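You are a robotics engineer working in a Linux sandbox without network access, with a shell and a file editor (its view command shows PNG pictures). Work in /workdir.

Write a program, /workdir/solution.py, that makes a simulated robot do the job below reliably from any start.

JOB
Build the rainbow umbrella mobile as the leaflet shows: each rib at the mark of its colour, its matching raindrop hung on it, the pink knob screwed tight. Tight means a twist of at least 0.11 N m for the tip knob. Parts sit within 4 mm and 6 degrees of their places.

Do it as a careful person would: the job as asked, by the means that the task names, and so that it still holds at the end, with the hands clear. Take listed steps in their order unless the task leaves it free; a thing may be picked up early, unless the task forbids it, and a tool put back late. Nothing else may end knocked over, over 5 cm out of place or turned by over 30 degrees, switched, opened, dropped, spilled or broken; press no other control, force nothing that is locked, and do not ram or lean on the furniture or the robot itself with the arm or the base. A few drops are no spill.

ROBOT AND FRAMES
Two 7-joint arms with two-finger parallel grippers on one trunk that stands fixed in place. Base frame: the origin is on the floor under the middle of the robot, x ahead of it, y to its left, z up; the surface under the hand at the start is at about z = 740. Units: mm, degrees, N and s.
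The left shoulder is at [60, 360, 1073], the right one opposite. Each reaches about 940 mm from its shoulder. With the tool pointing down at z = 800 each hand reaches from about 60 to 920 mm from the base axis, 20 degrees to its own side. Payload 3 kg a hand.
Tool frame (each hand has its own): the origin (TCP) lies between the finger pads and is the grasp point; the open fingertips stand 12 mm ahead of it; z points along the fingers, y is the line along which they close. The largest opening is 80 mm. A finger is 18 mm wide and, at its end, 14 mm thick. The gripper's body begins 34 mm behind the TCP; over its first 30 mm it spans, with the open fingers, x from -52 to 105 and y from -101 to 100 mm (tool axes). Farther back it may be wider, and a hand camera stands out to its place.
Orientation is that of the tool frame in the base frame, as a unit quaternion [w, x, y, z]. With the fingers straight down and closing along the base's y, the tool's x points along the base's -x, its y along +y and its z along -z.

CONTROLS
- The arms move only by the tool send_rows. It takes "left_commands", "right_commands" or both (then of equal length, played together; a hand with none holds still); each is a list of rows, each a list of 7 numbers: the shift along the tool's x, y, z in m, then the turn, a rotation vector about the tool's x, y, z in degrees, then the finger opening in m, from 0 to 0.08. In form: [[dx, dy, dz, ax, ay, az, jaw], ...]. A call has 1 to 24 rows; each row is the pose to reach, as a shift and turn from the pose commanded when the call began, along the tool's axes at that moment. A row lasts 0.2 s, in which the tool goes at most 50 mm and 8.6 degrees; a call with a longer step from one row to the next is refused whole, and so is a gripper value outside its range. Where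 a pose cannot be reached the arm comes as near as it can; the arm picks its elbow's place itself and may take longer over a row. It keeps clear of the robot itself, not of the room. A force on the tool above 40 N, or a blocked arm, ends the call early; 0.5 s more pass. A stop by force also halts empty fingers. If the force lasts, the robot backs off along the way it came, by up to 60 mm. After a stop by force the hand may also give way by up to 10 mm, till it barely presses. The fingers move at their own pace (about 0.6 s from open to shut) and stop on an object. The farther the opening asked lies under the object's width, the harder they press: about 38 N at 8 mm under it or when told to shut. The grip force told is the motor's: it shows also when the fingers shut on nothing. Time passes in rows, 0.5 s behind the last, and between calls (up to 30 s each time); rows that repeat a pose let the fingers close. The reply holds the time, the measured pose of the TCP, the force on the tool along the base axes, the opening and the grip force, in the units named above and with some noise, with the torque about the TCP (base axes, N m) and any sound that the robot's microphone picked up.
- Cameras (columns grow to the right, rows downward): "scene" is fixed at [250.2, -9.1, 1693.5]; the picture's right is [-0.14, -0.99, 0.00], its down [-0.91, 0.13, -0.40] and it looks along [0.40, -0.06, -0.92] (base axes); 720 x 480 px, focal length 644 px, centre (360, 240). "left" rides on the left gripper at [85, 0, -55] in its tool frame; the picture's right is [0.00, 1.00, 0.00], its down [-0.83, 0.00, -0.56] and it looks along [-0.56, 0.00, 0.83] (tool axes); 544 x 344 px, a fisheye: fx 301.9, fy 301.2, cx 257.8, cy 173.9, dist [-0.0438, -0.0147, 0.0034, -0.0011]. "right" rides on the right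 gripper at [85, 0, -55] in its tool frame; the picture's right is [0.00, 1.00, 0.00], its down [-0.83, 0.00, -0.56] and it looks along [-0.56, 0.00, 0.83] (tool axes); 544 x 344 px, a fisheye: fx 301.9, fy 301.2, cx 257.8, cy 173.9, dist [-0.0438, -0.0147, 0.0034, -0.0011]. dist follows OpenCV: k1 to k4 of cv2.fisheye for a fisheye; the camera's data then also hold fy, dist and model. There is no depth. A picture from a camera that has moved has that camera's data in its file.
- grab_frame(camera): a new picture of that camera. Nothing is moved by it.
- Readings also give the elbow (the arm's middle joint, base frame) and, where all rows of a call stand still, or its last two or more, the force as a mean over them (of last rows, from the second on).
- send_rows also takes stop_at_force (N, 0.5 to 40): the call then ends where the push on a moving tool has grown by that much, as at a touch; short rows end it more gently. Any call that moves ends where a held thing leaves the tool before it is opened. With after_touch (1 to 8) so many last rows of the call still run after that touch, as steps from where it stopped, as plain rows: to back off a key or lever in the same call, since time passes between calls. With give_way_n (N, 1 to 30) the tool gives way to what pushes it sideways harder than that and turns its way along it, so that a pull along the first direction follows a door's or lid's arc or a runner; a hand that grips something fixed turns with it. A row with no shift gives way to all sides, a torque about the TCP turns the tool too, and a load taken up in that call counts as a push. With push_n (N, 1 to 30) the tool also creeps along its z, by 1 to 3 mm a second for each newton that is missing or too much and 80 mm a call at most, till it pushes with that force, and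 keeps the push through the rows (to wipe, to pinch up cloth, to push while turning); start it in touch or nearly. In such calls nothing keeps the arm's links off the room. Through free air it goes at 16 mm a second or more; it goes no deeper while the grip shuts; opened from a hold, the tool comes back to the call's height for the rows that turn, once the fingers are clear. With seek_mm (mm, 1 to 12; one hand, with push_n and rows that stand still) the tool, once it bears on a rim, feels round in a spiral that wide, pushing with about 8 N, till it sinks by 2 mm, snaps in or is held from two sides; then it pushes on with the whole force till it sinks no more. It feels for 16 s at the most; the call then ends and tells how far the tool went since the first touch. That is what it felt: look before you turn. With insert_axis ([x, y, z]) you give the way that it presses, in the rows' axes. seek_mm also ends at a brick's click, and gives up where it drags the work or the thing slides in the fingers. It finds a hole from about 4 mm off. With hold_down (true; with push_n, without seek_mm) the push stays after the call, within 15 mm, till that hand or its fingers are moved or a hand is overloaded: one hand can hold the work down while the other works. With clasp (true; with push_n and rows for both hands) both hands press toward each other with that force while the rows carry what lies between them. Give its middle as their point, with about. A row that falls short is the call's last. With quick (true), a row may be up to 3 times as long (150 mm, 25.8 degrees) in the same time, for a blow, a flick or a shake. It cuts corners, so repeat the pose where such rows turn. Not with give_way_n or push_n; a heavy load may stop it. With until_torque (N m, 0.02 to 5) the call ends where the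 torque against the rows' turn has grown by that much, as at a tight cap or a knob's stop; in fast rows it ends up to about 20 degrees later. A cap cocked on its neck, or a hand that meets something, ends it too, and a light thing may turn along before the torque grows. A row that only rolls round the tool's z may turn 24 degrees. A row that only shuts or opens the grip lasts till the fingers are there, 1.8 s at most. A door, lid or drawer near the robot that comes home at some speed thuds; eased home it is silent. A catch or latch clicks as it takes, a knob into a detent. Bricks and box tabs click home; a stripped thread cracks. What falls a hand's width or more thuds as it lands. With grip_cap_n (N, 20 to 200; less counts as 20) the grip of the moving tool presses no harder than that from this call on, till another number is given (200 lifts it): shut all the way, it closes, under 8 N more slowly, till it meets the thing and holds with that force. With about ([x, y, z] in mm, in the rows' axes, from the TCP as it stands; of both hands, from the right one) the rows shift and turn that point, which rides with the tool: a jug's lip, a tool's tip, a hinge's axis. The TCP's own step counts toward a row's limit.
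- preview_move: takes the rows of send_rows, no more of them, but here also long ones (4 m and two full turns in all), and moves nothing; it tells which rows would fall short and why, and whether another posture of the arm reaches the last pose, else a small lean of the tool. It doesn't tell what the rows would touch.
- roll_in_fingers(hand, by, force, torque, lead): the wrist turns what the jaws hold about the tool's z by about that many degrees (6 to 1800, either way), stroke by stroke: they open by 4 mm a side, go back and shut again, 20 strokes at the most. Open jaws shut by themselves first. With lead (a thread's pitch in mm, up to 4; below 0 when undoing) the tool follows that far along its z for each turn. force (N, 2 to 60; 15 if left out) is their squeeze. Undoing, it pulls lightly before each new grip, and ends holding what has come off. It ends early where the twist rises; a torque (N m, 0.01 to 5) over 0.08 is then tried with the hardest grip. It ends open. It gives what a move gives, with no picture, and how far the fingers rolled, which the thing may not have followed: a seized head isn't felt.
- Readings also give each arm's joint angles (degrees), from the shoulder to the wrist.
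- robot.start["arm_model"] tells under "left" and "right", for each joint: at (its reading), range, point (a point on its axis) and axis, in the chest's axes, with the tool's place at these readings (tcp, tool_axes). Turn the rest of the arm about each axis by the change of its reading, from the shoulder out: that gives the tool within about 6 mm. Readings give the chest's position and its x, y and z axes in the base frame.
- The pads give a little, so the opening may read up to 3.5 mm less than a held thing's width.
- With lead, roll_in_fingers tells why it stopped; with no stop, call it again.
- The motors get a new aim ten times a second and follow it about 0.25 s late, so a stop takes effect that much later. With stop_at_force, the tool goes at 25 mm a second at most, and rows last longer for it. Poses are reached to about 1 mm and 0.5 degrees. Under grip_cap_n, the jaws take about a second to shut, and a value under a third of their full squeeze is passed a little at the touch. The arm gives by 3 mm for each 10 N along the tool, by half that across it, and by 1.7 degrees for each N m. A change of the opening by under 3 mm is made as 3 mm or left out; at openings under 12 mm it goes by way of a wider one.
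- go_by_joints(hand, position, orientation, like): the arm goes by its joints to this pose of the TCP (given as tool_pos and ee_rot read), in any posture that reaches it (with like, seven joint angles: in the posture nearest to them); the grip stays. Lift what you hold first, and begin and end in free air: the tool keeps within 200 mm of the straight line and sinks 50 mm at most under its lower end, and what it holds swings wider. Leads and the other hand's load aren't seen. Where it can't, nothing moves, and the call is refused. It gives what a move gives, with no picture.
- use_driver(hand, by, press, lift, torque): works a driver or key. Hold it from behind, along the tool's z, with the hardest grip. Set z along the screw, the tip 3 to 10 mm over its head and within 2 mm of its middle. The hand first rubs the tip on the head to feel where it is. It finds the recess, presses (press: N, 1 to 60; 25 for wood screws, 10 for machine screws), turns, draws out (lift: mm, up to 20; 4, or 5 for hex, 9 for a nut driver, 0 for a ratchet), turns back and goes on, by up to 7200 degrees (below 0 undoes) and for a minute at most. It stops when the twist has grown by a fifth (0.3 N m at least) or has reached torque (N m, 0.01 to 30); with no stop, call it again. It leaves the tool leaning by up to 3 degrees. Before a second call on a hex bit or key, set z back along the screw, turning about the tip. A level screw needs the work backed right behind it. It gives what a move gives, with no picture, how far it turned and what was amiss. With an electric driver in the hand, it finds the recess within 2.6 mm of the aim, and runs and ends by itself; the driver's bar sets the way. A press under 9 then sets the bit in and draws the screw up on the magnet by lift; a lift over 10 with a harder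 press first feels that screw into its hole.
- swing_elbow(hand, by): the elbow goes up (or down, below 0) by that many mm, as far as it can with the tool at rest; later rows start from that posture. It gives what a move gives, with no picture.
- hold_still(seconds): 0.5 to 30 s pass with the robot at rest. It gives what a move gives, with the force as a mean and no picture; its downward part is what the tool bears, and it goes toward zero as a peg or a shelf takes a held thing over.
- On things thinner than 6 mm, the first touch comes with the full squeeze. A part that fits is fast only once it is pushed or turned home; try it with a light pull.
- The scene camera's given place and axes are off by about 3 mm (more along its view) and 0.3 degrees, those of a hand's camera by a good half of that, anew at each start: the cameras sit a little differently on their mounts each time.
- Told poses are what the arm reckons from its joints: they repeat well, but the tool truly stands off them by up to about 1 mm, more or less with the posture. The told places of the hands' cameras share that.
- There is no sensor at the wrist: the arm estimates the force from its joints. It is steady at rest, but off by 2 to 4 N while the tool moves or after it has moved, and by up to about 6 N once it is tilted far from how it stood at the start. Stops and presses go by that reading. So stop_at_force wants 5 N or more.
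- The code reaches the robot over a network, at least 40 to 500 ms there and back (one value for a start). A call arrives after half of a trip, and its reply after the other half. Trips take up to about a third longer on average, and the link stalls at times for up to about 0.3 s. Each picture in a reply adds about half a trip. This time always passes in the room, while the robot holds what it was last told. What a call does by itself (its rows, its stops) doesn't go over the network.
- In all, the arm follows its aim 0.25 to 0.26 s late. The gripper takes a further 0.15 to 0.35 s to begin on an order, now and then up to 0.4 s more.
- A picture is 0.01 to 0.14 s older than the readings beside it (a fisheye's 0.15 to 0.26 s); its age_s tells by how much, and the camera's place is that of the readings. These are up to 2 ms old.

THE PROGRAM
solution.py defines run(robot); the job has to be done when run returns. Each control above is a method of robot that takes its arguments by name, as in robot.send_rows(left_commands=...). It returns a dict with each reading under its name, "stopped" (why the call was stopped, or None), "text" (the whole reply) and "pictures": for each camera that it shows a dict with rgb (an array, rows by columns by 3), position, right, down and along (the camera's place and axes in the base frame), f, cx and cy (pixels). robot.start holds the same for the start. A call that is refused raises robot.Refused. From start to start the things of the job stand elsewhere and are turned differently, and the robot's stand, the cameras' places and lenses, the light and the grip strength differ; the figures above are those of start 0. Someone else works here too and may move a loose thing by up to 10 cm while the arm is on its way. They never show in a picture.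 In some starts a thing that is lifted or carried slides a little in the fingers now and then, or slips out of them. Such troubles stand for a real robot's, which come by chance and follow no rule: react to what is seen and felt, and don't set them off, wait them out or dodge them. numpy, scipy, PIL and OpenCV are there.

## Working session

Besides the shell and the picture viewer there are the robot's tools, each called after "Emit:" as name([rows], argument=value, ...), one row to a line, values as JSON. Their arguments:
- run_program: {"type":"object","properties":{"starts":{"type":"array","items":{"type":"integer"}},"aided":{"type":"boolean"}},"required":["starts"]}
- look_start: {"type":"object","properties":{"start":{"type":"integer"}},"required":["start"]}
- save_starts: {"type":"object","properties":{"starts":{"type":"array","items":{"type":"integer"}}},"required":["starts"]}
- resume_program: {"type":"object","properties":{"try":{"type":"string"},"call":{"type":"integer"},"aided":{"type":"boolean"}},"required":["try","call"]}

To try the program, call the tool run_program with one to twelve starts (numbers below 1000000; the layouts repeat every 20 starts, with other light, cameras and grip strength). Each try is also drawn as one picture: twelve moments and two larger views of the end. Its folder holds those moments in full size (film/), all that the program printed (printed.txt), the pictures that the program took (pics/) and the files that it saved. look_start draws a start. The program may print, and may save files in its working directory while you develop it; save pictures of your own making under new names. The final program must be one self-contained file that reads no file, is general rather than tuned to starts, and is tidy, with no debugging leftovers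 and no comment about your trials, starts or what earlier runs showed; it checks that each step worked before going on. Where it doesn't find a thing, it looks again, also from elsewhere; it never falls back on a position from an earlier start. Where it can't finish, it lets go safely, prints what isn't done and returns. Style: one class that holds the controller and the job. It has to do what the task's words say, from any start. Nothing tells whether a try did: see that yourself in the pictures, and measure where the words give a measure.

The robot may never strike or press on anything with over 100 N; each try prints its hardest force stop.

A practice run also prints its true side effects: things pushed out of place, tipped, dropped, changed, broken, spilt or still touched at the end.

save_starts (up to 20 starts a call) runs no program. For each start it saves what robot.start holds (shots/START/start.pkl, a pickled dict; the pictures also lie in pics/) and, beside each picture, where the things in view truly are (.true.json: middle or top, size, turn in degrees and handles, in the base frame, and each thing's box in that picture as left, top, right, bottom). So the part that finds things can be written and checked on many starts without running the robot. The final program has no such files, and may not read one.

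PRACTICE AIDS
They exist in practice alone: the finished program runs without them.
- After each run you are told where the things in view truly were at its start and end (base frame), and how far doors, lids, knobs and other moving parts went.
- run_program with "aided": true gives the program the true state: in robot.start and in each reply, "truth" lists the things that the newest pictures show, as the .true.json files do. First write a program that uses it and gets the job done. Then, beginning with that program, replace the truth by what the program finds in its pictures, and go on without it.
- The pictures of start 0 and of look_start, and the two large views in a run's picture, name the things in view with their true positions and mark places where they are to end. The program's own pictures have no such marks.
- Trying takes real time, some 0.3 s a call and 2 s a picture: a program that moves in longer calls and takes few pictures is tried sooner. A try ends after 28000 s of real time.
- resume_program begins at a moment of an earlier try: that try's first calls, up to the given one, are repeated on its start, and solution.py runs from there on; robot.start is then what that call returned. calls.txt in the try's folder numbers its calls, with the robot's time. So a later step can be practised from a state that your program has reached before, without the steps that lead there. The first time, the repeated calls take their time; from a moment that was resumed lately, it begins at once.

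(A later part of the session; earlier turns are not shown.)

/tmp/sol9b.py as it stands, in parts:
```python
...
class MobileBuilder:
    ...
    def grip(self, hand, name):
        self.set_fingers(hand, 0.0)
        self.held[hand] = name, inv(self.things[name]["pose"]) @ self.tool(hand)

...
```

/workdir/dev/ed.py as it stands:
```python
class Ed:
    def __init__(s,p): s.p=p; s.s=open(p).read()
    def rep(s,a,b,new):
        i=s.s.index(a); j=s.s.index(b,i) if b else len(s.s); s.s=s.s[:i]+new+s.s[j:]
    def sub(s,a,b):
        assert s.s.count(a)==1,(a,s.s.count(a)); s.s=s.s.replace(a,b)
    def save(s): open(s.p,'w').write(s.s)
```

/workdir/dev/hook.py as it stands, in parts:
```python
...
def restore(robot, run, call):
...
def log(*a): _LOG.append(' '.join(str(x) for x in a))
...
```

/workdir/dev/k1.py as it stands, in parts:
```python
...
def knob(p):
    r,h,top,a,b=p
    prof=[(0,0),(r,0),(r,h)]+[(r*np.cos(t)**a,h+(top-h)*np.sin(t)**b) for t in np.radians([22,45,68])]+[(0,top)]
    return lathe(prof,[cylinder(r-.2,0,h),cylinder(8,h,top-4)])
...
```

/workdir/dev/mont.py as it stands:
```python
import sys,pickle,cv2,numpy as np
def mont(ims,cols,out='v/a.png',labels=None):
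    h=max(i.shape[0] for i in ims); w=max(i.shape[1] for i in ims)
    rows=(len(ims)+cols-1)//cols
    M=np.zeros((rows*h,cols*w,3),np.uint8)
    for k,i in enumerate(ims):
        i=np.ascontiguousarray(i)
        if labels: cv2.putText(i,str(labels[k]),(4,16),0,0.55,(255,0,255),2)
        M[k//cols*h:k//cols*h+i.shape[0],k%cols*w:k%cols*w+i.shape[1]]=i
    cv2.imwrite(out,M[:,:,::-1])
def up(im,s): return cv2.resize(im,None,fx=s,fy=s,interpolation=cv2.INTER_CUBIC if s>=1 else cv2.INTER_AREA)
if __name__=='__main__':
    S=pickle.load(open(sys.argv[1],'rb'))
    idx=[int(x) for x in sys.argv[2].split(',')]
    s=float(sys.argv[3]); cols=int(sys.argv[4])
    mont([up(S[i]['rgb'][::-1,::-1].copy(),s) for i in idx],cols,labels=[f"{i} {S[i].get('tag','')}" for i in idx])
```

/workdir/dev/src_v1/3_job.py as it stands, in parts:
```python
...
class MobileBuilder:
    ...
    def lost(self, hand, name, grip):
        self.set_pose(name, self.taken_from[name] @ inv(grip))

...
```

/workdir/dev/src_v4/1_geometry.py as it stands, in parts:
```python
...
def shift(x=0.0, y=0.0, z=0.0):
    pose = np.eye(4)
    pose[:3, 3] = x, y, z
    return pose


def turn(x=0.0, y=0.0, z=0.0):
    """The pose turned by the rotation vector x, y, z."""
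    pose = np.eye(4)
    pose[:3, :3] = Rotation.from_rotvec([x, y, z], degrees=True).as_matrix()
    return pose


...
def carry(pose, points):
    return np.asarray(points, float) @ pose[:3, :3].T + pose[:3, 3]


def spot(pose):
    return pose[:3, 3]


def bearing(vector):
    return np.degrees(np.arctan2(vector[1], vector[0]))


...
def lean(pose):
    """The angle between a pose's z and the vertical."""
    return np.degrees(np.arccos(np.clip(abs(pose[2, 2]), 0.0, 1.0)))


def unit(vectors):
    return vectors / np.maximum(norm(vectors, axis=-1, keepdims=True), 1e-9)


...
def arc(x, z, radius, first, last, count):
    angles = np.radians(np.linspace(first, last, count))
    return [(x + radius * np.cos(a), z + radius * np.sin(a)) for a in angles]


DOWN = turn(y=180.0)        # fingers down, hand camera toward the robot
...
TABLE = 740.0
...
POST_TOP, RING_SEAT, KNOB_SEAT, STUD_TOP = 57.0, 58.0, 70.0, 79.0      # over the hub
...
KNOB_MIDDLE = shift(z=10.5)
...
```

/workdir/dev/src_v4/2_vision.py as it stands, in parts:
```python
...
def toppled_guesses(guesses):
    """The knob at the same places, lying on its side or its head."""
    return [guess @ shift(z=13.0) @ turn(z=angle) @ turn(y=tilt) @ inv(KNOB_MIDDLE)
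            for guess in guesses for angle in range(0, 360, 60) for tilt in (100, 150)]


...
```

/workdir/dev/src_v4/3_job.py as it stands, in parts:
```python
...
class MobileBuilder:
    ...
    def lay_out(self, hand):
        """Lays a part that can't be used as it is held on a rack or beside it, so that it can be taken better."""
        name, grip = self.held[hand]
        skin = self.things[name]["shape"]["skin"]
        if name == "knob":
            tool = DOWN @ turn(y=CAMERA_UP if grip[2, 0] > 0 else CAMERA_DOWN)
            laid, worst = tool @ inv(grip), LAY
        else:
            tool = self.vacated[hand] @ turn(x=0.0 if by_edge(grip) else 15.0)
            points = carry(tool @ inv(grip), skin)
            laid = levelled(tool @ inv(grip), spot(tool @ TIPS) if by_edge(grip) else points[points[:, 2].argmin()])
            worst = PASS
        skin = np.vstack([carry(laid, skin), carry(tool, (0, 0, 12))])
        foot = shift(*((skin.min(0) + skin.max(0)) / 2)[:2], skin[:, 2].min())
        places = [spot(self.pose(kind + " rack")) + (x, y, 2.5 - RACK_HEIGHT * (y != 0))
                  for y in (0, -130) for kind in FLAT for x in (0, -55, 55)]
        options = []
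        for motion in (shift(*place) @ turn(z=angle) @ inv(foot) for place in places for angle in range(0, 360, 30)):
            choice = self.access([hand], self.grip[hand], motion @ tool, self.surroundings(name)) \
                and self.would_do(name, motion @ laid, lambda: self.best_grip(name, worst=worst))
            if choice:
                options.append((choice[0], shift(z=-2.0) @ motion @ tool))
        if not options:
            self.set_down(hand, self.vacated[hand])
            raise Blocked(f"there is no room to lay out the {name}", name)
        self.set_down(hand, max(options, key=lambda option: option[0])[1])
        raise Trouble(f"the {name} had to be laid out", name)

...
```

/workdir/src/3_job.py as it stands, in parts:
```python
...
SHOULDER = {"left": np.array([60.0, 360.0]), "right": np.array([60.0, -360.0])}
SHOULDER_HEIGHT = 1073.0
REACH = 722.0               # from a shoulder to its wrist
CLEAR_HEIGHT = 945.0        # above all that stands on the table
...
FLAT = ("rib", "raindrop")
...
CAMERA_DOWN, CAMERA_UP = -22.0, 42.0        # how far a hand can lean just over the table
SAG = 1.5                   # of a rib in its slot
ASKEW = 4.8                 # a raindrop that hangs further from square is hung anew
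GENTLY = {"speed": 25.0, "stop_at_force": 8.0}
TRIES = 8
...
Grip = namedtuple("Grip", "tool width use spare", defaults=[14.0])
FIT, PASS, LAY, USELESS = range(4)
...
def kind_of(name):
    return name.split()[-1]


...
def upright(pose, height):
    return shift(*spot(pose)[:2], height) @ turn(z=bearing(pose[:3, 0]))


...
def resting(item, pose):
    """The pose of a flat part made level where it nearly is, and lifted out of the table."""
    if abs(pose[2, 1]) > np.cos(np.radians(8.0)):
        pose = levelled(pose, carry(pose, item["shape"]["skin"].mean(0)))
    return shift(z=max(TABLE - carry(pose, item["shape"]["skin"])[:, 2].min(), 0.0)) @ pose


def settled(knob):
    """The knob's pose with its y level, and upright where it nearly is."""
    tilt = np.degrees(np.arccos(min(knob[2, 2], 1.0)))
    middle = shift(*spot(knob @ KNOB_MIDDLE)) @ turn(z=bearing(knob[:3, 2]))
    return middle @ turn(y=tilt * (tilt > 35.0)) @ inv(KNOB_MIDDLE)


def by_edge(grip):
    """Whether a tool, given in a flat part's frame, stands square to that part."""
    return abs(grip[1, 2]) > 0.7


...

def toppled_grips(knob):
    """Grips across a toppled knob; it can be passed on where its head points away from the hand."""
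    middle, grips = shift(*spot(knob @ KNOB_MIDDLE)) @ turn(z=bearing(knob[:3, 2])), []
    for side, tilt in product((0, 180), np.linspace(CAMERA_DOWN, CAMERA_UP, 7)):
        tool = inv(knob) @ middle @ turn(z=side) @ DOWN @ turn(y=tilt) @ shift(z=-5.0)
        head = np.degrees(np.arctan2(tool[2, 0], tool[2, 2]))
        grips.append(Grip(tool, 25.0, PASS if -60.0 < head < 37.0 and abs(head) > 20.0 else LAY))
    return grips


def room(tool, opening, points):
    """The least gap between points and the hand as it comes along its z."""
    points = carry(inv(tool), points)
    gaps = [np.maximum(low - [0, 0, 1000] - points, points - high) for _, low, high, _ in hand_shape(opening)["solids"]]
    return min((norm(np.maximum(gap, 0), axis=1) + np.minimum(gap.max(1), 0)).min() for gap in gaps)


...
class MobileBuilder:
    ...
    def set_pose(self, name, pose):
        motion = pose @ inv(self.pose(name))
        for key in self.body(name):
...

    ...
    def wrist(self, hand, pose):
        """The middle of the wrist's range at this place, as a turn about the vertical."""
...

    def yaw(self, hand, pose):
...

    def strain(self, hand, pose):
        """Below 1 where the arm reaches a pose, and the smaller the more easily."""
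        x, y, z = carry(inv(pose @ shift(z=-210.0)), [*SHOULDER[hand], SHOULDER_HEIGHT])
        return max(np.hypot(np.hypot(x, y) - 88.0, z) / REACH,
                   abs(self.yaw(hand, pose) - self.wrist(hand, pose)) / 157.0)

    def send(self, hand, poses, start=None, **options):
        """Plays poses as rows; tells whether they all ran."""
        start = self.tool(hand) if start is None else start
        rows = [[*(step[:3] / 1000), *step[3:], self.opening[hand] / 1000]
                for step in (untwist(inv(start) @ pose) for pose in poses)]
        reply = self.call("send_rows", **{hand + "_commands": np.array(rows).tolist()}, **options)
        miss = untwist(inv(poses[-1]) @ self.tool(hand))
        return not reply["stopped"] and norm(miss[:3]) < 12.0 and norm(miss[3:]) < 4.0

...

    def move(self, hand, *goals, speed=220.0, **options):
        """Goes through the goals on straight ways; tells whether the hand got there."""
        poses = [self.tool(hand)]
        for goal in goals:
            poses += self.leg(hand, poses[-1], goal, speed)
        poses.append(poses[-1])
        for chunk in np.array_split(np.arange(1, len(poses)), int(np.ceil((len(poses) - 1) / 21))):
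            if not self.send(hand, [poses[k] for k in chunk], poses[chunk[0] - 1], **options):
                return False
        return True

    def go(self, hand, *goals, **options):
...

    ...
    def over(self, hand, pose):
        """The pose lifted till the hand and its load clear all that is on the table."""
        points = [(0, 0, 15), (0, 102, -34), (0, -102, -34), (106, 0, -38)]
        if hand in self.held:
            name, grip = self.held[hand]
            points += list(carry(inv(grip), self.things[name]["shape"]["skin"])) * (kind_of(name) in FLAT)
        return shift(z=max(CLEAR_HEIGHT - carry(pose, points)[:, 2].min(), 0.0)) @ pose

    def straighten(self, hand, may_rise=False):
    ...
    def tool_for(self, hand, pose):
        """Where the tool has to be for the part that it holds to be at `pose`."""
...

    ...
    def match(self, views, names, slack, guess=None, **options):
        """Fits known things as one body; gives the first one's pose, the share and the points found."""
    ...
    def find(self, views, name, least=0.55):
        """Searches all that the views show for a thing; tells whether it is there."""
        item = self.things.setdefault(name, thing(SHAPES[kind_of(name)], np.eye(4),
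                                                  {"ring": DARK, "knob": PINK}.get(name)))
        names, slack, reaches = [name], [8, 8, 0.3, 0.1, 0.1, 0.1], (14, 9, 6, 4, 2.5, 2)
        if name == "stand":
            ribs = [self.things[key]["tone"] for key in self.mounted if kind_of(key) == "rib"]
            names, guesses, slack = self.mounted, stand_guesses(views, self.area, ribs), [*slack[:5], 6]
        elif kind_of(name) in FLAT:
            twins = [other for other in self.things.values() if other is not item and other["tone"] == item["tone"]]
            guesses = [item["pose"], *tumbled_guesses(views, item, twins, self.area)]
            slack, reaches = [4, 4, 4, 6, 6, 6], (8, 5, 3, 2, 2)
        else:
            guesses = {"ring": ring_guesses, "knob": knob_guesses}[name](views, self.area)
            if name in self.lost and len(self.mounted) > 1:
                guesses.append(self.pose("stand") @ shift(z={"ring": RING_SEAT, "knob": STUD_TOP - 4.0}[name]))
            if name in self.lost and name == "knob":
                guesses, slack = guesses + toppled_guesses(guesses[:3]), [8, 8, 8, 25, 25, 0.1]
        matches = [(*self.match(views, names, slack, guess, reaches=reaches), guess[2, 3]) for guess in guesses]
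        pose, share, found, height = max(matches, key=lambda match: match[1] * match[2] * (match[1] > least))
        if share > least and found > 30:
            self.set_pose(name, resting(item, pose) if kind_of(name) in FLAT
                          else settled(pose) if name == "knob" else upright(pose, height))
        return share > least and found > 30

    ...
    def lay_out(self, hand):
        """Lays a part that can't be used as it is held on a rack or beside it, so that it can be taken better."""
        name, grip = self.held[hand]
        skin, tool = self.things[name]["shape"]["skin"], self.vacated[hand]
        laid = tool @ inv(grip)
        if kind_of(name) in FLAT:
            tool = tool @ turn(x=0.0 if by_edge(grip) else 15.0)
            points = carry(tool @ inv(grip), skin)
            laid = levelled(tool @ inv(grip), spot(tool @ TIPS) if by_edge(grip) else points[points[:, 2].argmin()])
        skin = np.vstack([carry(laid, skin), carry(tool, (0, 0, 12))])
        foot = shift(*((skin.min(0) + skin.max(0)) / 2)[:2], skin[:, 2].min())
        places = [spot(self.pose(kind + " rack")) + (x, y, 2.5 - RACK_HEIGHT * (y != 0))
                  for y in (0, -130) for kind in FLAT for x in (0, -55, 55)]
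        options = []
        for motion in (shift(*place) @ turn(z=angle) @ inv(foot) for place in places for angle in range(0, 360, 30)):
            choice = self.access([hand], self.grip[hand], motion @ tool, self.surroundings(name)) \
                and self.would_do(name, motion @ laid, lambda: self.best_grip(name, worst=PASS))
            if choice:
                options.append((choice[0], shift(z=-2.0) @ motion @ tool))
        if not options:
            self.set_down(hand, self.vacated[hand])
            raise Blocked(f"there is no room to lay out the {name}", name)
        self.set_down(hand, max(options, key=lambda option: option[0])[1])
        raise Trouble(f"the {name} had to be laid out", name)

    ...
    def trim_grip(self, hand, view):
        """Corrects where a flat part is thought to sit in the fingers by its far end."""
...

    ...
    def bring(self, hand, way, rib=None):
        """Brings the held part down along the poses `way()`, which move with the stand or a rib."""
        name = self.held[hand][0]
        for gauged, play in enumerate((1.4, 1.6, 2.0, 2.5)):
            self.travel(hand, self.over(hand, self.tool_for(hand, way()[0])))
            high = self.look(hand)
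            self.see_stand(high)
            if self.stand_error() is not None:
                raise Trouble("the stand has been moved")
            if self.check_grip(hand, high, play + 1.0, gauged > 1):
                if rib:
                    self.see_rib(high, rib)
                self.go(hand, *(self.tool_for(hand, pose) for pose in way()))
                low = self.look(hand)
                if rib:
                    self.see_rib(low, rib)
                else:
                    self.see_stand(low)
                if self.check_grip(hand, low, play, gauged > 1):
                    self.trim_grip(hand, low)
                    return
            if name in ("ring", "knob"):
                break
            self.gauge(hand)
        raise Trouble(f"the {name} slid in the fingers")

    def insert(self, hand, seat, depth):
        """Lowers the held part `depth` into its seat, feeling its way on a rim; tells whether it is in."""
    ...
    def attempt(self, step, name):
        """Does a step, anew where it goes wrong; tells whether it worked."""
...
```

```bash
cd /workdir; cat > dev/LL <<'EOF'
#!/bin/bash
# LL run fromline toline [width] [pattern to drop]
sed -n "$2,$3p" /workdir/runs/$1/log.txt | grep -v "${5:-^   fit}\|hardest press\|head pan[^|]*$" | sed "s/{'hand.*like': \[[^]]*\]}//; s/{'stop_at_force': \([0-9]*\).0}/f\1/; s/stopped in row [0-9]* ([a-z]* hand): //; s/ M [-0-9.]* / /; s/  */ /g" | cut -c1-${4:-150}
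EOF
chmod +x dev/LL; dev/LL 053_start703 660 690 140; echo ...; dev/LL 053_start703 735 752 170 XXX; echo ...;  dev/LL 053_start703 858 880 170 XXX
```

```text
#346 send l 20 f10 p [560. -37.1 921.7] F [ 0.7 1.2 -9.3] w 5.3 t 642.0 
#347 send l 5 p [560.2 -37.2 915.4] F [-0.1 0.6 -9.1] w 5.3 t 643.5 
#348 send l 2 p [560.6 -36.9 916.1] F [-0.2 0.6 -0.5] w 29.3 t 644.9 
#349 send l 7 p [560.8 -37.1 975.4] F [ 0.2 0.7 -1.6] w 29.3 t 646.9 
#350 picture left
#351 send l 14 p [ 488.7 339.9 1060.3] F [ 0.3 -0.2 -0.5] w 29.3 t 650.6 
#352 go_b l 0 p [ 488.6 340.5 1059.6] F [0.4 0.6 0. ] w 29.3 t 651.7 
#353 send l 6 p [ 340. 339.7 1130.4] F [ 0.9 1.2 -0.5] w 29.3 t 653.5 
#354 send r 13 p [560.2 -38.3 960. ] F [ 1.2 -1. 2.2] w 24.5 t 656.7 
#355 picture right
PRINT knob: the knob slid in the fingers
#356 send r 10 p [ 592. -381.3 959.6] F [ 1.2 -0.4 1. ] w 24.5 t 659.6 
#357 send r 15 f8 p [ 591.7 -380.4 887.2] F [ 2.7 -0.5 1.4] w 24.5 t 663.1 
#358 send r 14 f8 p [ 591.3 -380.2 817.7] F [1.7 0.1 1.4] w 24.5 t 666.5 
#359 send r 14 f8 p [ 590.9 -381.1 764.4] F [ 1.7 -0.9 2.1] w 24.5 t 669.7 STOP the force on the tool changed by as much as was asked; the
#360 send r 2 p [ 590.6 -380.3 764.4] F [ 1.8 -0.9 2.1] w 38.5 t 671.1 
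#361 send r 7 p [ 590.5 -379.7 960.1] F [ 2.3 -0.3 0.1] w 38.5 t 673.2 
#362 send r 6 p [ 591.1 -381.2 805.7] F [ 1.7 -1.2 2.1] w 38.5 t 675.0 
#363 picture right
#364 send r 12 f8 p [ 590.6 -378.7 763.3] F [ 1.7 -1.6 1. ] w 38.5 t 678.0 STOP the force on the tool changed by as much as was asked; the
PRINT knob: the fingers met something at the knob
#365 send r 2 p [ 590.6 -378.6 763.2] F [ 1.7 -1.2 0.6] w 46.5 t 679.4 
#366 send r 6 p [ 591. -378.6 792.7] F [ 2.4 -0.5 0.3] w 46.5 t 681.1 
#367 send r 16 p [ 590.6 -378. 960. ] F [ 1.5 0.2 -0.2] w 46.5 t 684.9 
#368 send r 11 p [ 583.7 -357.7 962.7] F [ 1.2 -0.9 -0.3] w 79.9 t 687.9 
...
 fit285 knob 7 x1 v4 d [ 11.45 -6.11 8.56 -10.97 1.61 0. ] share 0.00 n 0 at [ 710.9 -251.9 749. 0.2 28.4 169.1]
 fit286 knob 7 x1 v4 d [-1.13 -2.01 -2.77 11.06 2.44 -0.12] share 0.13 n 16 at [ 704.7 -245.8 756.4 59.5 77.6 -169.5]
 fit287 knob 7 x1 v4 d [ 19.09 1.92 11.56 -11.79 -20.28 -0. ] share 0.00 n 0 at [ 709.7 -245.1 742.5 56.8 50.1 166. ]
 fit288 knob 7 x1 v4 d [ 3.18 0.98 -8.08 68.73 -64.36 0. ] share 0.00 n 0 at [ 691.4 -241.2 753.1 -102.5 37.6 30.4]
 fit289 knob 7 x1 v4 d [ 4.81 12.06 8.92 27.23 7.97 0. ] share 0.00 n 0 at [ 708. -247.7 752. 118. 22.3 -153.6]
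FOUND knob [ 590.6 -376.4 738.8 -28.8 0. 0. ]
#377 send r 10 p [ 590.8 -376.4 960.2] F [ 3.4 -0.2 0.7] w 39.2 t 705.1 
#378 send r 6 p [ 590.5 -376.3 804.6] F [1.9 0. 2.8] w 39.2 t 706.9 
#379 picture right
 fit290 knob 7 x1 v1 d [-0.24 -0.02 0.11 -0. -0. -0. ] share 0.82 n 62 at [ 590.4 -376.3 738.9 -28.8 -0. -0. ]
#380 send r 12 f8 p [ 592.5 -377.8 761.9] F [-0.2 -0.3 3. ] w 39.2 t 710.0 STOP the force on the tool changed by as much as was asked; the
PRINT knob: the fingers met something at the knob
#381 send r 2 p [ 592.2 -377.6 761.4] F [0.4 0. 3.3] w 47.2 t 711.3 
#382 send r 6 p [ 592.1 -377.4 791.6] F [ 2.1 -1.4 0.3] w 47.2 t 713.1 
#383 send r 17 p [ 591.8 -377.7 959.7] F [1.4 0.3 1. ] w 47.2 t 717.1 
#384 send r 12 p [ 585.4 -357.1 962.9] F [ 2.2 -1.7 0.9] w 79.9 t 720.1 
#385 send r 12 p [ 578.2 -338. 965.1] F [ 2. -1.2 1.8] w 79.9 t 723.0 
#386 go_b r 0 p [ 578.2 -338.4 965.1] F [ 1.5 -1.2 2.4] w 79.9 t 724.4 
...
 fit371 knob 7 x1 v4 d [ 18.25 1.94 9.65 -5.75 -29.05 -0. ] share 0.00 n 0 at [ 709.8 -244.9 744.6 57.2 59. 172.1]
 fit372 knob 7 x1 v4 d [ -8.01 4.4 -10.44 77.83 -8.84 -0. ] share 0.00 n 0 at [ 694.2 -239.1 764.5 174.9 83.7 -47.6]
 fit373 knob 7 x1 v4 d [ 4.83 12.56 10.46 25.59 8.58 0. ] share 0.00 n 0 at [ 708.8 -248.1 750.6 118. 21.7 -155.2]
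FOUND knob [ 590.6 -376.4 738.8 -148.9 0. 0. ]
#410 send r 10 p [ 590.7 -375.6 960.5] F [1.4 0. 1.2] w 38.8 t 771.5 
#411 send r 6 p [ 590.3 -377.4 804.7] F [ 0.6 -0.5 1.3] w 38.8 t 773.3 
#412 picture right
 fit374 knob 7 x1 v1 d [ 0.18 0.06 0.06 0. -0. -0. ] share 0.89 n 68 at [ 590.4 -376.6 738.9 -148.9 -0. 0. ]
#413 send r 12 f8 p [ 590.7 -375.5 754.8] F [ 2.6 -0.1 2.2] w 38.8 t 776.4 
#414 send r 2 p [ 591. -375.4 755. ] F [ 2.4 -0.4 1.6] w 25.1 t 777.8 
TOOK knob right [ -0.2 -0.9 16.1 74.9 -0. 180. ] use 0 w 25.1
#415 send r 7 p [ 590.5 -376.2 960. ] F [ 2.6 -0.5 1.1] w 25.1 t 779.8 
#416 send r 10 p [559.9 -36.3 959.7] F [ 1.4 -0.9 0.9] w 25.1 t 782.4 
#417 picture right
 fit375 stand None x9 v1 d [0.23 0.46 0.64 0. 0.09 0.04] share 0.68 n 526 at [ 560.5 -38.4 828.6 -166.9 0.1 0. ]
 fit376 stand None x1 v1 d [ 0.03 0.78 -0.03 -0. -0. -0.22] share 0.45 n 17 at [ 560.6 -39.2 828.6 -167.2 0.1 0. ]
 fit377 knob 7 x1 v1 d [ 0.19 -0.83 0.03 0.01 -0.27 -0. ] share 0.61 n 40 at [560.7 -36.5 959.7 -89.5 0.2 179.9]
#418 send r 3 p [560.9 -38.1 948.2] F [1.7 0.2 2. ] w 25.1 t 783.9 
#419 picture right
 fit378 stand None x9 v1 d [-0.18 0.31 0.72 -0.03 0.12 -0.03] share 0.68 n 504 at [ 560.7 -38.7 828.7 -167. 0.1 -0. ]
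 fit379 stand None x1 v1 d [-0.01 0.47 -0.02 -0. -0. -0.2 ] share 0.46 n 17 at [ 560.8 -39.2 828.7 -167.2 0.1 -0. ]
 fit380 knob 7 x1 v1 d [-0.2 -0.95 0.01 0.01 0.2 -0. ] share 0.58 n 38 at [ 561.8 -37.9 948.2 -90. -0.3 -179.9]
#420 send r 7 f8 p [560. -37.1 927.9] F [1.3 1.2 2.4] w 25.1 t 786.2 
```

```bash
cd /workdir; grep -n "STOP" runs/053_start706/log.txt | grep -v "changed by as much\|the t$\|left the tool" | cut -c1-220; dev/LL 053_start706 885 960 140 | head -60
```

```text
296:#167 send l 4 {'push_n': 10.0, 'seek_mm': 4.0, 'insert_axis': [0.001425853137126877, 0.006161365379365929, 0.9999800020597882]} p [569.1 -72.2 876.1] F [-0.3  0.5  1.4] M 0.12 w 3.8 t 321.3 STOP stopped in row 4 (lef
364:#206 send l 4 {'push_n': 10.0, 'seek_mm': 4.0, 'insert_axis': [-0.0018799658769211712, -0.0006792650352318792, 0.9999980021616611]} p [581.4 -12.9 876.7] F [-0.2  0.1  1. ] M 0.09 w 3.8 t 393.8 STOP stopped in row 4 
579:#316 roll r 0 {'hand': 'right', 'by': 720, 'force': 15.0, 'torque': 0.22, 'lead': 1.2} p [553.6 -38.7 914.7] F [-1.6 -1.3 -1.2] M -0.06 w 38.5 t 765.9 STOP the twist at the wrist rose to the torque asked for
963:#525 send l 14 {'stop_at_force': 10.0} p [523.2  -1.2 925.5] F [-0.6 -0.4 -0.4] M 0.04 w 27.8 t 1135.5 STOP stopped in row 5 (left hand): the force on the tool passed its limit at 40 N (the readings
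#478 go_b r 0 p [555.9 -38.3 964.8] F [-0.4 -0.5 -0.9] w 39.2 t 1042.0 
#479 picture right
#480 send r 13 f8 p [556.1 -37.6 914.6] F [ 0.5 -0.4 1.9] w 39.2 t 1045.8 
#481 send r 2 p [556. -37.2 914.7] F [0.5 1.2 1.2] w 25.0 t 1047.2 
TOOK stand right [ -0.1 0. 86.1 -30.2 0. 180. ] use 0 w 25.0
#482 send r 4 p [556.3 -37.6 918.9] F [ 0.8 -0.7 -10.3] w 25.0 t 1048.7 
#483 send r 15 f10 p [515.1 7.6 923. ] F [ 1.6 -3.4 -8.7] w 25.0 t 1052.3 
#484 send r 5 p [515. 8.3 915.4] F [ 0.4 -2.6 -8.4] w 25.0 t 1054.0 
#485 send r 2 p [514.7 8. 915.8] F [ 0.8 -1.4 -1. ] w 49.0 t 1055.4 
#486 send r 7 p [514.6 8.3 975.8] F [ 1.2 -0.9 -2.1] w 49.0 t 1057.5 
#487 picture right
PRINT purple raindrop: the stand was in the way of the purple raindrop
#488 send r 16 p [589.3 -8.1 970. ] F [-1.2 -1.1 -0.5] w 80.0 t 1061.8 
#489 send r 16 p [658.7 -22.9 965.7] F [-1.1 -0.9 -0.3] w 80.0 t 1065.7 
#490 go_b r 0 p [658.7 -23.1 966.1] F [-0.9 -1.2 -1.8] w 80.0 t 1067.1 
#491 picture right
#492 send r 12 p [655.3 -75.4 965.1] F [-0.3 0.9 0.2] w 80.0 t 1070.4 
#493 picture right
#494 send r 12 p [705.3 -86.3 964.8] F [-2.8 -0.5 -1.4] w 80.0 t 1073.7 
#495 picture right
#496 send r 12 p [725.9 -40.8 964.9] F [-1.8 -2. 0.8] w 80.0 t 1077.0 
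#497 go_b r 0 p [725.6 -40.5 964.9] F [-1.5 -0.5 -1.1] w 80.0 t 1078.3 
#498 picture right
FOUND purple raindrop [687.8 -51.5 785. -95.7 -0. 0. ]
#499 send r 16 p [687.7 -51.8 959.8] F [ 0.5 -0.5 -0.1] w 18.0 t 1084.5 
#500 send r 20 f8 p [688.4 -51.7 870. ] F [-0.7 -0.5 0.6] w 18.0 t 1089.2 
#501 picture right
#502 send r 13 f8 p [687.3 -51.9 819.2] F [ 0.2 -1.1 0.3] w 18.0 t 1092.7 
#503 send r 2 p [687.3 -51.9 819.3] F [ 0.2 -1. 0.4] w 4.0 t 1094.2 
#504 send r 4 p [687.4 -52. 845.3] F [-1.1 -0.2 -2.3] w 4.0 t 1095.6 
TOOK purple raindrop right [ -0.2 -0. 34.9 0. -0.3 180. ] use 0 w 4.0
#505 send r 7 p [ 686.7 -53.3 1024.5] F [ 0.2 -0.1 -0.5] w 4.0 t 1097.7 
#506 send r 13 p [ 549.6 -156.7 1023.6] F [-1. -0.7 -0.6] w 4.0 t 1101.0 
#507 send r 3 p [ 550.2 -157.5 1020.3] F [-1.5 -0.9 0.2] w 4.0 t 1102.3 
#508 send l 18 p [ 534.4 7.7 1094.8] F [-1.1 -1.3 -2.5] w 15.8 t 1106.5 
#509 go_b l 0 p [ 534.5 7.9 1094.9] F [-1. -1.4 -2.4] w 15.8 t 1108.0 
#510 picture left
#511 go_b l 0 p [ 534.6 8.1 1174.7] F [-1.2 -2.3 -3.6] w 15.8 t 1109.7 
#512 send l 18 p [ 490.4 339.3 1058.6] F [-1. -0.8 0. ] w 15.8 t 1114.0 
#513 send l 6 p [ 339.9 340. 1130.7] F [-0.4 -0.9 -0.1] w 15.8 t 1115.8 
#514 picture right
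 far end [0.26 0. 0.14]
#515 send r 3 p [ 550.3 -157.3 1024.9] F [-0.6 -1.8 -2.1] w 4.0 t 1117.6 
#516 send r 7 p [ 619.9 -357.7 1024.3] F [-0.9 0.5 -0.4] w 4.0 t 1119.7 
#517 go_b r 0 p [ 619.7 -358.2 1024.3] F [-0.8 -1.4 0.1] w 4.0 t 1121.2 
#518 send r 6 p [ 470.1 -356.4 1080.1] F [ 0.1 0.1 -0.8] w 4.0 t 1123.0 
#519 send l 12 p [515.4 8.3 963.6] F [-1.1 0.6 -0.8] w 38.8 t 1126.1 
#520 go_b l 0 p [514.9 8.3 963.5] F [-0.1 -1.2 0. ] w 38.8 t 1127.5 
#521 picture left
#522 send l 12 f8 p [514.6 7. 914.4] F [-0.2 -0.9 -0.4] w 38.8 t 1131.0 
#523 send l 2 p [514.4 7.1 914.4] F [-1.8 -1.3 0.7] w 24.8 t 1132.5 
```

```bash
cd /workdir; grep -n "picture" runs/053_start716/log.txt | awk -F: '$1>683 && $1<712'; ls runs/053_start716/pics | sed -n 1,3p; cat dev/rp.py | head -30
```

```text
690:#422 picture right
692:#424 picture right
694:#426 picture right
697:#429 picture right
000_left.json
000_left.png
000_right.json
"""offline replay of a recorded run through the current solution.py: rp.load(run) -> namespace with _FITS"""
import sys,pickle; sys.path.insert(0,'dev')
from mont import *
def load(run,upto=None,src='solution.py'):
    G={}; exec(open(src).read(),G)
    rec=pickle.load(open(f'runs/{run}/rec.pkl','rb'))[:upto]
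    class Dead:
        Refused=RuntimeError
        def __getattr__(s,n): raise EOFError
    try: (G.get('experiment') or G['_run0'])(G['Spy'](Dead(),rec))
    except Exception as e: print('replay ended:',repr(e)[:200])
    G['rec']=rec
    return G
def overlay(G,v,items,others=(),s=3,pad=20,reach=2,size=None):
    im=up(np.clip(v['rgb'],0,255).astype(np.uint8),s); P=[]
    for it in items:
        pts,sl,off,w=G['match_edges'](v,it,reach,[*v['hands'],*others,*(m for m in items if m is not it)])
        if not len(pts): continue
        px=G['project'](v,pts); P.append(px)
        for p,o,k in zip(px,off,w):
            c=(0,255,0) if k>0 and abs(o)<1 else (255,255,0) if k>0 else (255,0,255)
            cv2.circle(im,tuple(int(round(a*16)) for a in (p+0.5)*s-0.5),16,c,-1,cv2.LINE_AA,4)
    if P:
        P=np.vstack(P); lo=np.maximum(P.min(0)-pad,0); hi=P.max(0)+pad
        im=im[int(lo[1]*s):int(hi[1]*s),int(lo[0]*s):int(hi[0]*s)]
    if size: im=im[:size[1],:size[0]]
    return im[::-1,::-1].copy()
def show(G,ids,cols=3,s=3,**kw):
    ims=[];lab=[]
    for i in ids:
```

```bash
cd /workdir; dev/LL 053_start706 960 975 330; dev/LL 053_start706 292 300 330; python3 dev/rp.py pics 053_start716 422,424,426,429 2 1
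```

```text
#523 send l 2 p [514.4 7.1 914.4] F [-1.8 -1.3 0.7] w 24.8 t 1132.5 
TOOK stand left [ 0.2 -0.2 85.6 135. -0. -180. ] use 0 w 24.8
#524 send l 4 p [514. 7. 918.4] F [ -0.9 -0.5 -10.4] w 24.8 t 1134.0 
#525 send l 14 f10 p [523.2 -1.2 925.5] F [-0.6 -0.4 -0.4] w 27.8 t 1135.5 STOP the force on the tool passed its limit at 40 N (the readings
#526 send l 5 p [523.4 -2.1 925.2] F [-4.4 2.2 14.5] w 24.2 t 1137.1 
#527 send l 2 p [523.3 -2.1 925.1] F [-0.7 0.4 -0.7] w 48.2 t 1139.0 
#528 send l 7 p [522.8 -1.7 977.3] F [-0.7 -0.8 -1.3] w 48.2 t 1141.0 
#529 picture left
#530 send l 3 p [521.7 -2.1 964.6] F [-0.5 -1.2 0.2] w 39.2 t 1142.9 
#531 picture left
 far end [-0.03 -0. -0. ]
 far end [-0.03 -0. -0. ]
#165 send l 8 f8 p [568.8 -73.1 896.3] F [-1.7 0. 0.4] w 3.8 t 315.2 
#166 send l 20 f7 p [568.5 -72.5 888.4] F [-1.2 0.5 -0.1] w 3.8 t 318.2 STOP the force on the tool changed by as much as was asked; the 
#167 send l 4 {'push_n': 10.0, 'seek_mm': 4.0, 'insert_axis': [0.001425853137126877, 0.006161365379365929, 0.9999800020597882]} p [569.1 -72.2 876.1] F [-0.3 0.5 1.4] w 3.8 t 321.3 STOP it sank and bears again, or is held from two sides; the comm
 text: the left tool went since the first touch: [0.3, 0.7, -12.4]
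#168 send l 2 p [569.1 -72.2 876.1] F [0.1 0.6 0.7] w 15.8 t 322.8 
#169 send l 7 p [569.7 -72.1 935.7] F [-0.1 -0.8 0. ] w 15.8 t 324.8 
#170 send l 4 p [609.7 -51.7 935.6] F [-1.3 -0.9 -0.2] w 15.8 t 326.2 
```

View /workdir/v/a.png

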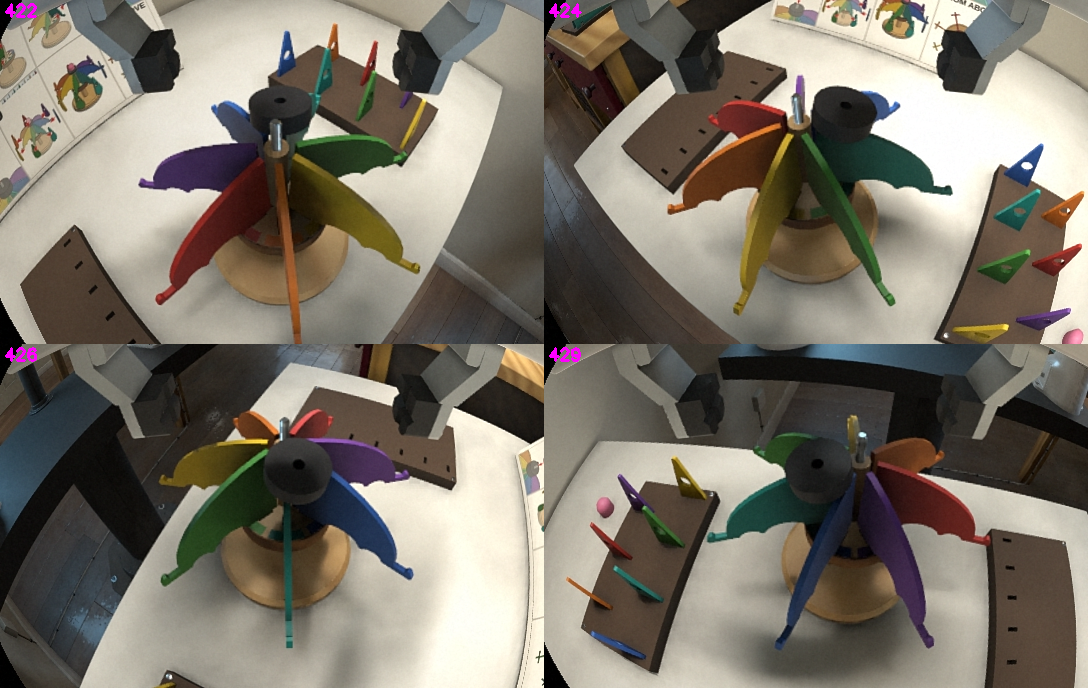

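```bash
cd /workdir; cat > /tmp/e.py <<'EOF'
import sys; sys.path.insert(0,'dev')
from ed import Ed
e=Ed('src/3_job.py')
# reach
e.rep('    def strain(self, hand, pose):','    def send(','''    def stretch(self, hand, pose):
        """Below 1 where the arm is long enough for a pose."""
        x, y, z = carry(inv(pose @ shift(z=-210.0)), [*SHOULDER[hand], SHOULDER_HEIGHT])
        return np.hypot(np.hypot(x, y) - 88.0, z) / REACH

    def strain(self, hand, pose):
        """Below 1 where the arm and its wrist reach a pose, and the smaller the more easily."""
        return max(self.stretch(hand, pose), abs(self.yaw(hand, pose) - self.wrist(hand, pose)) / 157.0)

''')
e.sub('''        """The pose lifted till the hand and its load clear all that is on the table."""''',
'''        """The pose lifted till the hand and its load clear all on the table, and drawn into the arm's reach."""''')
e.sub('''        return shift(z=max(CLEAR_HEIGHT - carry(pose, points)[:, 2].min(), 0.0)) @ pose
''','''        lift = max(CLEAR_HEIGHT - carry(pose, points)[:, 2].min(), 0.0)
        beyond = 1.2 * REACH * max(self.stretch(hand, shift(z=lift) @ pose) - 0.993, 0.0) * (lift > 1.0)
        return shift(*beyond * unit(SHOULDER[hand] - spot(pose)[:2]), lift) @ pose
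''')
e.sub('''                    self.trim_grip(hand, low)
                    return
''','''                    self.trim_grip(hand, low)
                    return
                self.go(hand, self.tool_for(hand, way()[0]))
''')
# felt twice
e.sub('GENTLY = {"speed": 25.0, "stop_at_force": 8.0}','GENTLY = {"speed": 25.0, "stop_at_force": 8.0, "again": True}')
e.sub('''    def move(self, hand, *goals, speed=220.0, **options):
        """Goes through the goals on straight ways; tells whether the hand got there."""
''','''    def move(self, hand, *goals, speed=220.0, again=False, **options):
        """Goes through the goals on straight ways; tells whether the hand got there.

        The force is only an estimate, so with `again` a touch counts when it is felt twice.
        """
''')
e.sub('''poses[chunk[0] - 1], **options):
                return False
''','''poses[chunk[0] - 1], **options):
                return again and self.move(hand, goals[-1], speed=speed, **options)
''')
# knob laid so that it leans on its head
e.rep('''        skin, tool = self.things[name]["shape"]["skin"], self.vacated[hand]''','''            points = carry(tool @ inv(grip), skin)''','''        skin = self.things[name]["shape"]["skin"]
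        if name == "knob":
            tool = DOWN @ turn(y=np.clip(np.sign(head(grip)) * HEAD_DOWN - head(grip), CAMERA_DOWN, CAMERA_UP))
            laid = tool @ inv(grip)
        else:
            tool = self.vacated[hand] @ turn(x=0.0 if by_edge(grip) else 15.0)
''')
e.rep('def toppled_grips(knob):','def room(','''def head(grip):
    """The angle from a tool's z to the knob's axis, toward the camera."""
    return np.degrees(np.arctan2(grip[2, 0], grip[2, 2]))


def toppled_grips(knob):
    """Grips across a toppled knob; it can be passed on where its head points away from the hand."""
    middle = shift(*spot(knob @ KNOB_MIDDLE)) @ turn(z=bearing(knob[:3, 2]))
    tools = [inv(knob) @ middle @ turn(z=side) @ DOWN @ turn(y=tilt) @ shift(z=-5.0)
             for side in (0, 180) for tilt in np.linspace(CAMERA_DOWN, CAMERA_UP, 7)]
    return [Grip(tool, 25.0, PASS if -60.0 < head(tool) < -20.0 or 20.0 < head(tool) < 37.0 else LAY)
            for tool in tools]


''')
e.sub('''SAG = 1.5 ''','''HEAD_DOWN = 55.0            # from the vertical, where the knob leans on its head
SAG = 1.5 ''')
# ring on the ribs
e.rep('''            if name in self.lost and len(self.mounted) > 1:''','''        matches = [(*self.match(views, names, slack''','''            if name in self.lost and name == "knob":
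                guesses += [*toppled_guesses(guesses[:3]), self.pose("stand") @ shift(z=STUD_TOP - 4.0)]
                slack = [8, 8, 8, 25, 25, 0.1]
            elif name in self.lost and len(self.mounted) > 1:
                guesses += [self.pose("stand") @ shift(x, y, RING_SEAT) for x, y in [(0, 0), *arc(0, 0, 27, 0, 340, 18)]]
                slack = [8, 8, 2, 6, 6, 0.1]
''')
e.sub('''            self.set_pose(name, resting(item, pose) if kind_of(name) in FLAT
                          else settled(pose) if name == "knob" else upright(pose, height))
''','''            if kind_of(name) in FLAT:
                pose = resting(item, pose)
            elif name == "knob":
                pose = settled(pose)
            elif lean(pose) < 3.0:
                pose = upright(pose, height)
            self.set_pose(name, pose)
''')
e.save()
EOF
python3 /tmp/e.py; awk 'length>120 {print FILENAME": "FNR": "length}' src/*.py; grep -n "^#41[5-9]\|^#42[0-2]" runs/053_start716/log.txt | cut -c1-120; grep -n "^#2[2-4][0-9] \|PRINT\|FOUND" runs/053_start700/log.txt | cut -c1-110 | tail -40; grep -n "^ *41[5-9] \|^ *42[0-2] " runs/053_start716/calls.txt
```

```text
src/3_job.py: 465: 121
680:#415 send r 13 {'stop_at_force': 8.0} p [ 707.  -478.6  755.1] F [ 1.7  1.  -2.3] M 0.16 w 49.8 t 880.4 
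681:#416 send r 2  p [ 707.  -478.5  754.8] F [ 0.8  1.7 -1.8] M 0.14 w 35.6 t 882.4 
683:#417 send r 7  p [ 706.3 -478.2  959.8] F [ 2.1  1.5 -3.3] M -0.06 w 35.6 t 884.6 
684:#418 send r 9  p [ 599.4 -153.5  959.3] F [ 1.9  1.9 -0.2] M 0.09 w 35.6 t 887.1 
686:#419 send r 2  p [ 599.3 -153.5  959.5] F [ 2.   2.2 -1.9] M 0.0 w 43.6 t 888.4 
687:#420 send r 2  p [ 599.3 -153.5  959.5] F [ 1.9  2.2 -1.9] M 0.01 w 0.0 t 890.4 
689:#421 send r 19  p [ 572.9 -123.6  965.4] F [ 2.6  1.5 -0.6] M 0.11 w 79.9 t 895.0 
690:#422 picture right
53:PRINT knob: the knob has slipped out
102:FOUND knob [ 511.4 -110.7  756.6  -77.7   56.4  180. ]
412:#220 send r 13 {'stop_at_force': 7.0} p [550.9 -33.3 922.1] F [2.  0.3 0.8] M -0.13 w 35.6 t 455.3 STOP st
413:#221 send r 4 {'push_n': 10.0, 'seek_mm': 4.0, 'insert_axis': [-5.199802407508517e-05, 0.00282789254008347
415:#222 send r 2  p [551.5 -35.3 901.6] F [ 1.1 -0.6  1.3] M 0.0 w 49.6 t 462.5 
416:#223 send r 6  p [551.3 -35.9 951.3] F [ 1.1 -0.3 -1.4] M -0.04 w 49.6 t 464.6 
417:#224 picture right
422:#225 send r 3  p [551.3 -36.  959.9] F [ 0.   0.5 -1.2] M 0.0 w 49.6 t 466.8 
423:#226 send r 10  p [ 541.4 -378.7  961.1] F [-0.1  0.9 -0.2] M -0.06 w 38.8 t 469.8 
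424:#227 send r 17 {'stop_at_force': 8.0} p [ 541.6 -378.6  879.7] F [1.  0.  1.2] M 0.06 w 38.8 t 474.0 
425:#228 send r 16 {'stop_at_force': 8.0} p [ 540.8 -379.3  807.6] F [ 1.1 -0.1  1.6] M -0.11 w 38.8 t 478.0 
426:#229 picture right
428:PRINT knob: the knob is not to be seen
429:#230 send r 2  p [ 540.9 -379.2  807.7] F [ 1.4 -0.2  1.3] M -0.12 w 46.5 t 480.0 
430:#231 send r 6  p [ 541.5 -379.9  837.7] F [ 1.2  0.7 -1.7] M -0.06 w 46.5 t 482.0 
431:#232 send r 13  p [ 540.9 -379.3  960. ] F [ 0.1  0.4 -0.3] M -0.03 w 46.5 t 485.5 
432:#233 send r 11  p [ 534.9 -363.5  962.4] F [ 0.5 -0.3 -0.9] M -0.02 w 79.7 t 488.5 
433:#234 send r 11  p [ 529.9 -348.   965.2] F [0.4 0.4 0.1] M -0.04 w 79.7 t 491.6 
434:#235 picture right
435:#236 send r 12  p [ 501.8 -390.6  964.9] F [ 2.5  1.5 -0.5] M -0.01 w 79.7 t 495.3 
436:#237 picture right
437:#238 send r 12  p [ 539.9 -425.   964.8] F [-0.1  0.5  0.5] M -0.03 w 79.7 t 498.9 
438:#239 picture right
439:#240 send r 12  p [ 580.  -394.7  964.6] F [-0.2  0.3  1.4] M -0.11 w 79.7 t 502.6 
440:#241 picture right
482:FOUND knob [ 540.5 -398.9  750.5   89.6   87.6    0. ]
483:#242 send r 13  p [ 540.9 -378.9  960.9] F [ 2.2 -0.1 -0.6] M -0.08 w 39.7 t 508.8 
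484:#243 send r 17 {'stop_at_force': 8.0} p [ 540.6 -378.5  879.7] F [1.1 0.2 1. ] M -0.15 w 39.7 t 513.0 
485:#244 send r 17 {'stop_at_force': 8.0} p [ 539.6 -378.9  804.3] F [0.9 1.  2.5] M 0.03 w 39.7 t 517.2 
486:#245 picture right
488:#246 send r 12 {'stop_at_force': 8.0} p [ 541.1 -388.1  756.9] F [0.3 1.8 1.5] M -0.11 w 39.7 t 521.0 
489:#247 send r 2  p [ 540.9 -388.2  756.8] F [1.  2.1 0.4] M -0.07 w 24.8 t 522.5 
491:#248 send r 7  p [ 541.5 -386.4  959.8] F [ 0.   1.3 -0.6] M -0.01 w 24.8 t 525.5 
492:#249 send r 15 {'stop_at_force': 8.0} p [ 541.2 -387.2  887.4] F [ 1.3 -1.6  1.3] M -0.04 w 24.8 t 529.3 
496:PRINT knob: there is no room to lay out the knob
503:PRINT not done: start knob (knob)
504:PRINT not done: tighten knob (knob)
505:PRINT not done: hang raindrop (red raindrop, orange raindrop, yellow raindrop, green raindrop, teal raindr
506:PRINT not done: inspect (mobile)
415:415 880.4 s send_rows
416:416 882.4 s send_rows
417:417 884.6 s send_rows
418:418 887.1 s send_rows
419:419 888.4 s send_rows
420:420 890.4 s send_rows
421:421 895.0 s send_rows
422:422 895.2 s grab_frame
```

```bash
cd /workdir; cat > /tmp/e.py <<'EOF'
import sys; sys.path.insert(0,'dev')
from ed import Ed
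e=Ed('src/3_job.py')
e.sub('''                guesses += [self.pose("stand") @ shift(x, y, RING_SEAT) for x, y in [(0, 0), *arc(0, 0, 27, 0, 340, 18)]]
''','''                on_ribs = [(0, 0), *arc(0, 0, 27, 0, 340, 18)]
                guesses += [self.pose("stand") @ shift(x, y, RING_SEAT) for x, y in on_ribs]
''')
e.sub('elif lean(pose) < 3.0:','elif height == TABLE or lean(pose) < 3.0:')
e.save()
EOF
python3 /tmp/e.py
cat > dev/x15.py <<'EOF'

def experiment(robot):
    t = robot.start['clock']
    if abs(t - 890.4) < 3:
        b = restore(robot, '053_start716', 420); b.held.clear(); b.lost.add('ring'); b.troubled = True
        b.attempt(b.put_ring, 'ring')
    elif t < 500:
        b = restore(robot, '053_start700', 229); b.lost.add('knob'); b.troubled = True
        b.attempt(b.start_knob, 'knob')
    else:
        b = restore(robot, '053_start703', 816); b.troubled = True
        b.attempt(b.hang_raindrop, 'purple raindrop')
    b.attempt(b.leave, 'hands')
EOF
dev/mk.sh dev/x15.py; grep "^ *81[4-7] " runs/053_start703/calls.txt; grep "^ *22[89] " runs/053_start700/calls.txt
```

```text
814 1714.1 s send_rows
815 1714.2 s grab_frame
816 1715.6 s send_rows
817 1716.6 s send_rows
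228 478.0 s send_rows
229 478.4 s grab_frame
```

Emit:
resume_program(try="053_start716", call=420)

```text
start 716: the program ran to its end; ended at 1147 s after 136 calls; force stops 0; side effects: none; picture: runs/054_start716/film.png
truly, at the start (base frame, mm): mobile stand middle [754.0, -96.0, 824.0], turned -39.0 degrees; umbrella rib middle [545.0, 83.0, 779.0], turned 90.0 degrees; raindrop pendant middle [650.0, -387.0, 784.0], turned -90.0 degrees; umbrella rib middle [650.0, 83.0, 779.0], turned 90.0 degrees; raindrop pendant middle [714.0, -387.0, 784.0], turned -90.0 degrees; umbrella rib middle [755.0, 83.0, 779.0], turned 90.0 degrees; raindrop pendant middle [554.0, -323.0, 784.0], turned -90.0 degrees; umbrella rib middle [615.0, 83.0, 779.0], turned 90.0 degrees; raindrop pendant middle [618.0, -323.0, 784.0], turned -90.0 degrees; umbrella rib middle [720.0, 83.0, 779.0], turned 90.0 degrees; raindrop pendant middle [682.0, -323.0, 784.0], turned -90.0 degrees; umbrella rib middle [580.0, 83.0, 779.0], turned 90.0 degrees; raindrop pendant middle [746.0, -323.0, 784.0], turned -90.0 degrees; umbrella rib middle [685.0, 83.0, 779.0], turned 90.0 degrees; raindrop pendant middle [586.0, -387.0, 784.0], turned -90.0 degrees; crown ring middle [484.0, 7.0, 746.0], turned 149.0 degrees
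truly, at the end (base frame, mm): mobile stand middle [591.0, -136.0, 824.0], turned -29.0 degrees; umbrella rib middle [595.0, -74.0, 849.0], turned 87.0 degrees; raindrop pendant middle [650.0, -387.0, 784.0], turned -90.0 degrees; umbrella rib middle [545.0, -94.0, 849.0], turned 138.0 degrees; raindrop pendant middle [714.0, -387.0, 784.0], turned -90.0 degrees; umbrella rib middle [530.0, -147.0, 849.0], turned -170.0 degrees; raindrop pendant middle [554.0, -323.0, 784.0], turned -90.0 degrees; umbrella rib middle [560.0, -190.0, 849.0], turned -119.0 degrees; raindrop pendant middle [618.0, -323.0, 784.0], turned -90.0 degrees; umbrella rib middle [615.0, -194.0, 849.0], turned -67.0 degrees; raindrop pendant middle [682.0, -323.0, 784.0], turned -90.0 degrees; umbrella rib middle [652.0, -153.0, 849.0], turned -16.0 degrees; raindrop pendant middle [746.0, -323.0, 784.0], turned -90.0 degrees; umbrella rib middle [642.0, -100.0, 849.0], turned 35.0 degrees; raindrop pendant middle [586.0, -387.0, 784.0], turned -90.0 degrees; crown ring middle [607.0, -158.0, 891.0], turned -161.0 degrees
ring: the ring is not to be seen
ring: the ring is not to be seen
ring: the ring is not to be seen
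ring: the ring is not to be seen
ring: the ring is not to be seen
ring: the ring is not to be seen
ring: the ring is not to be seen
ring: the ring is not to be seen
```

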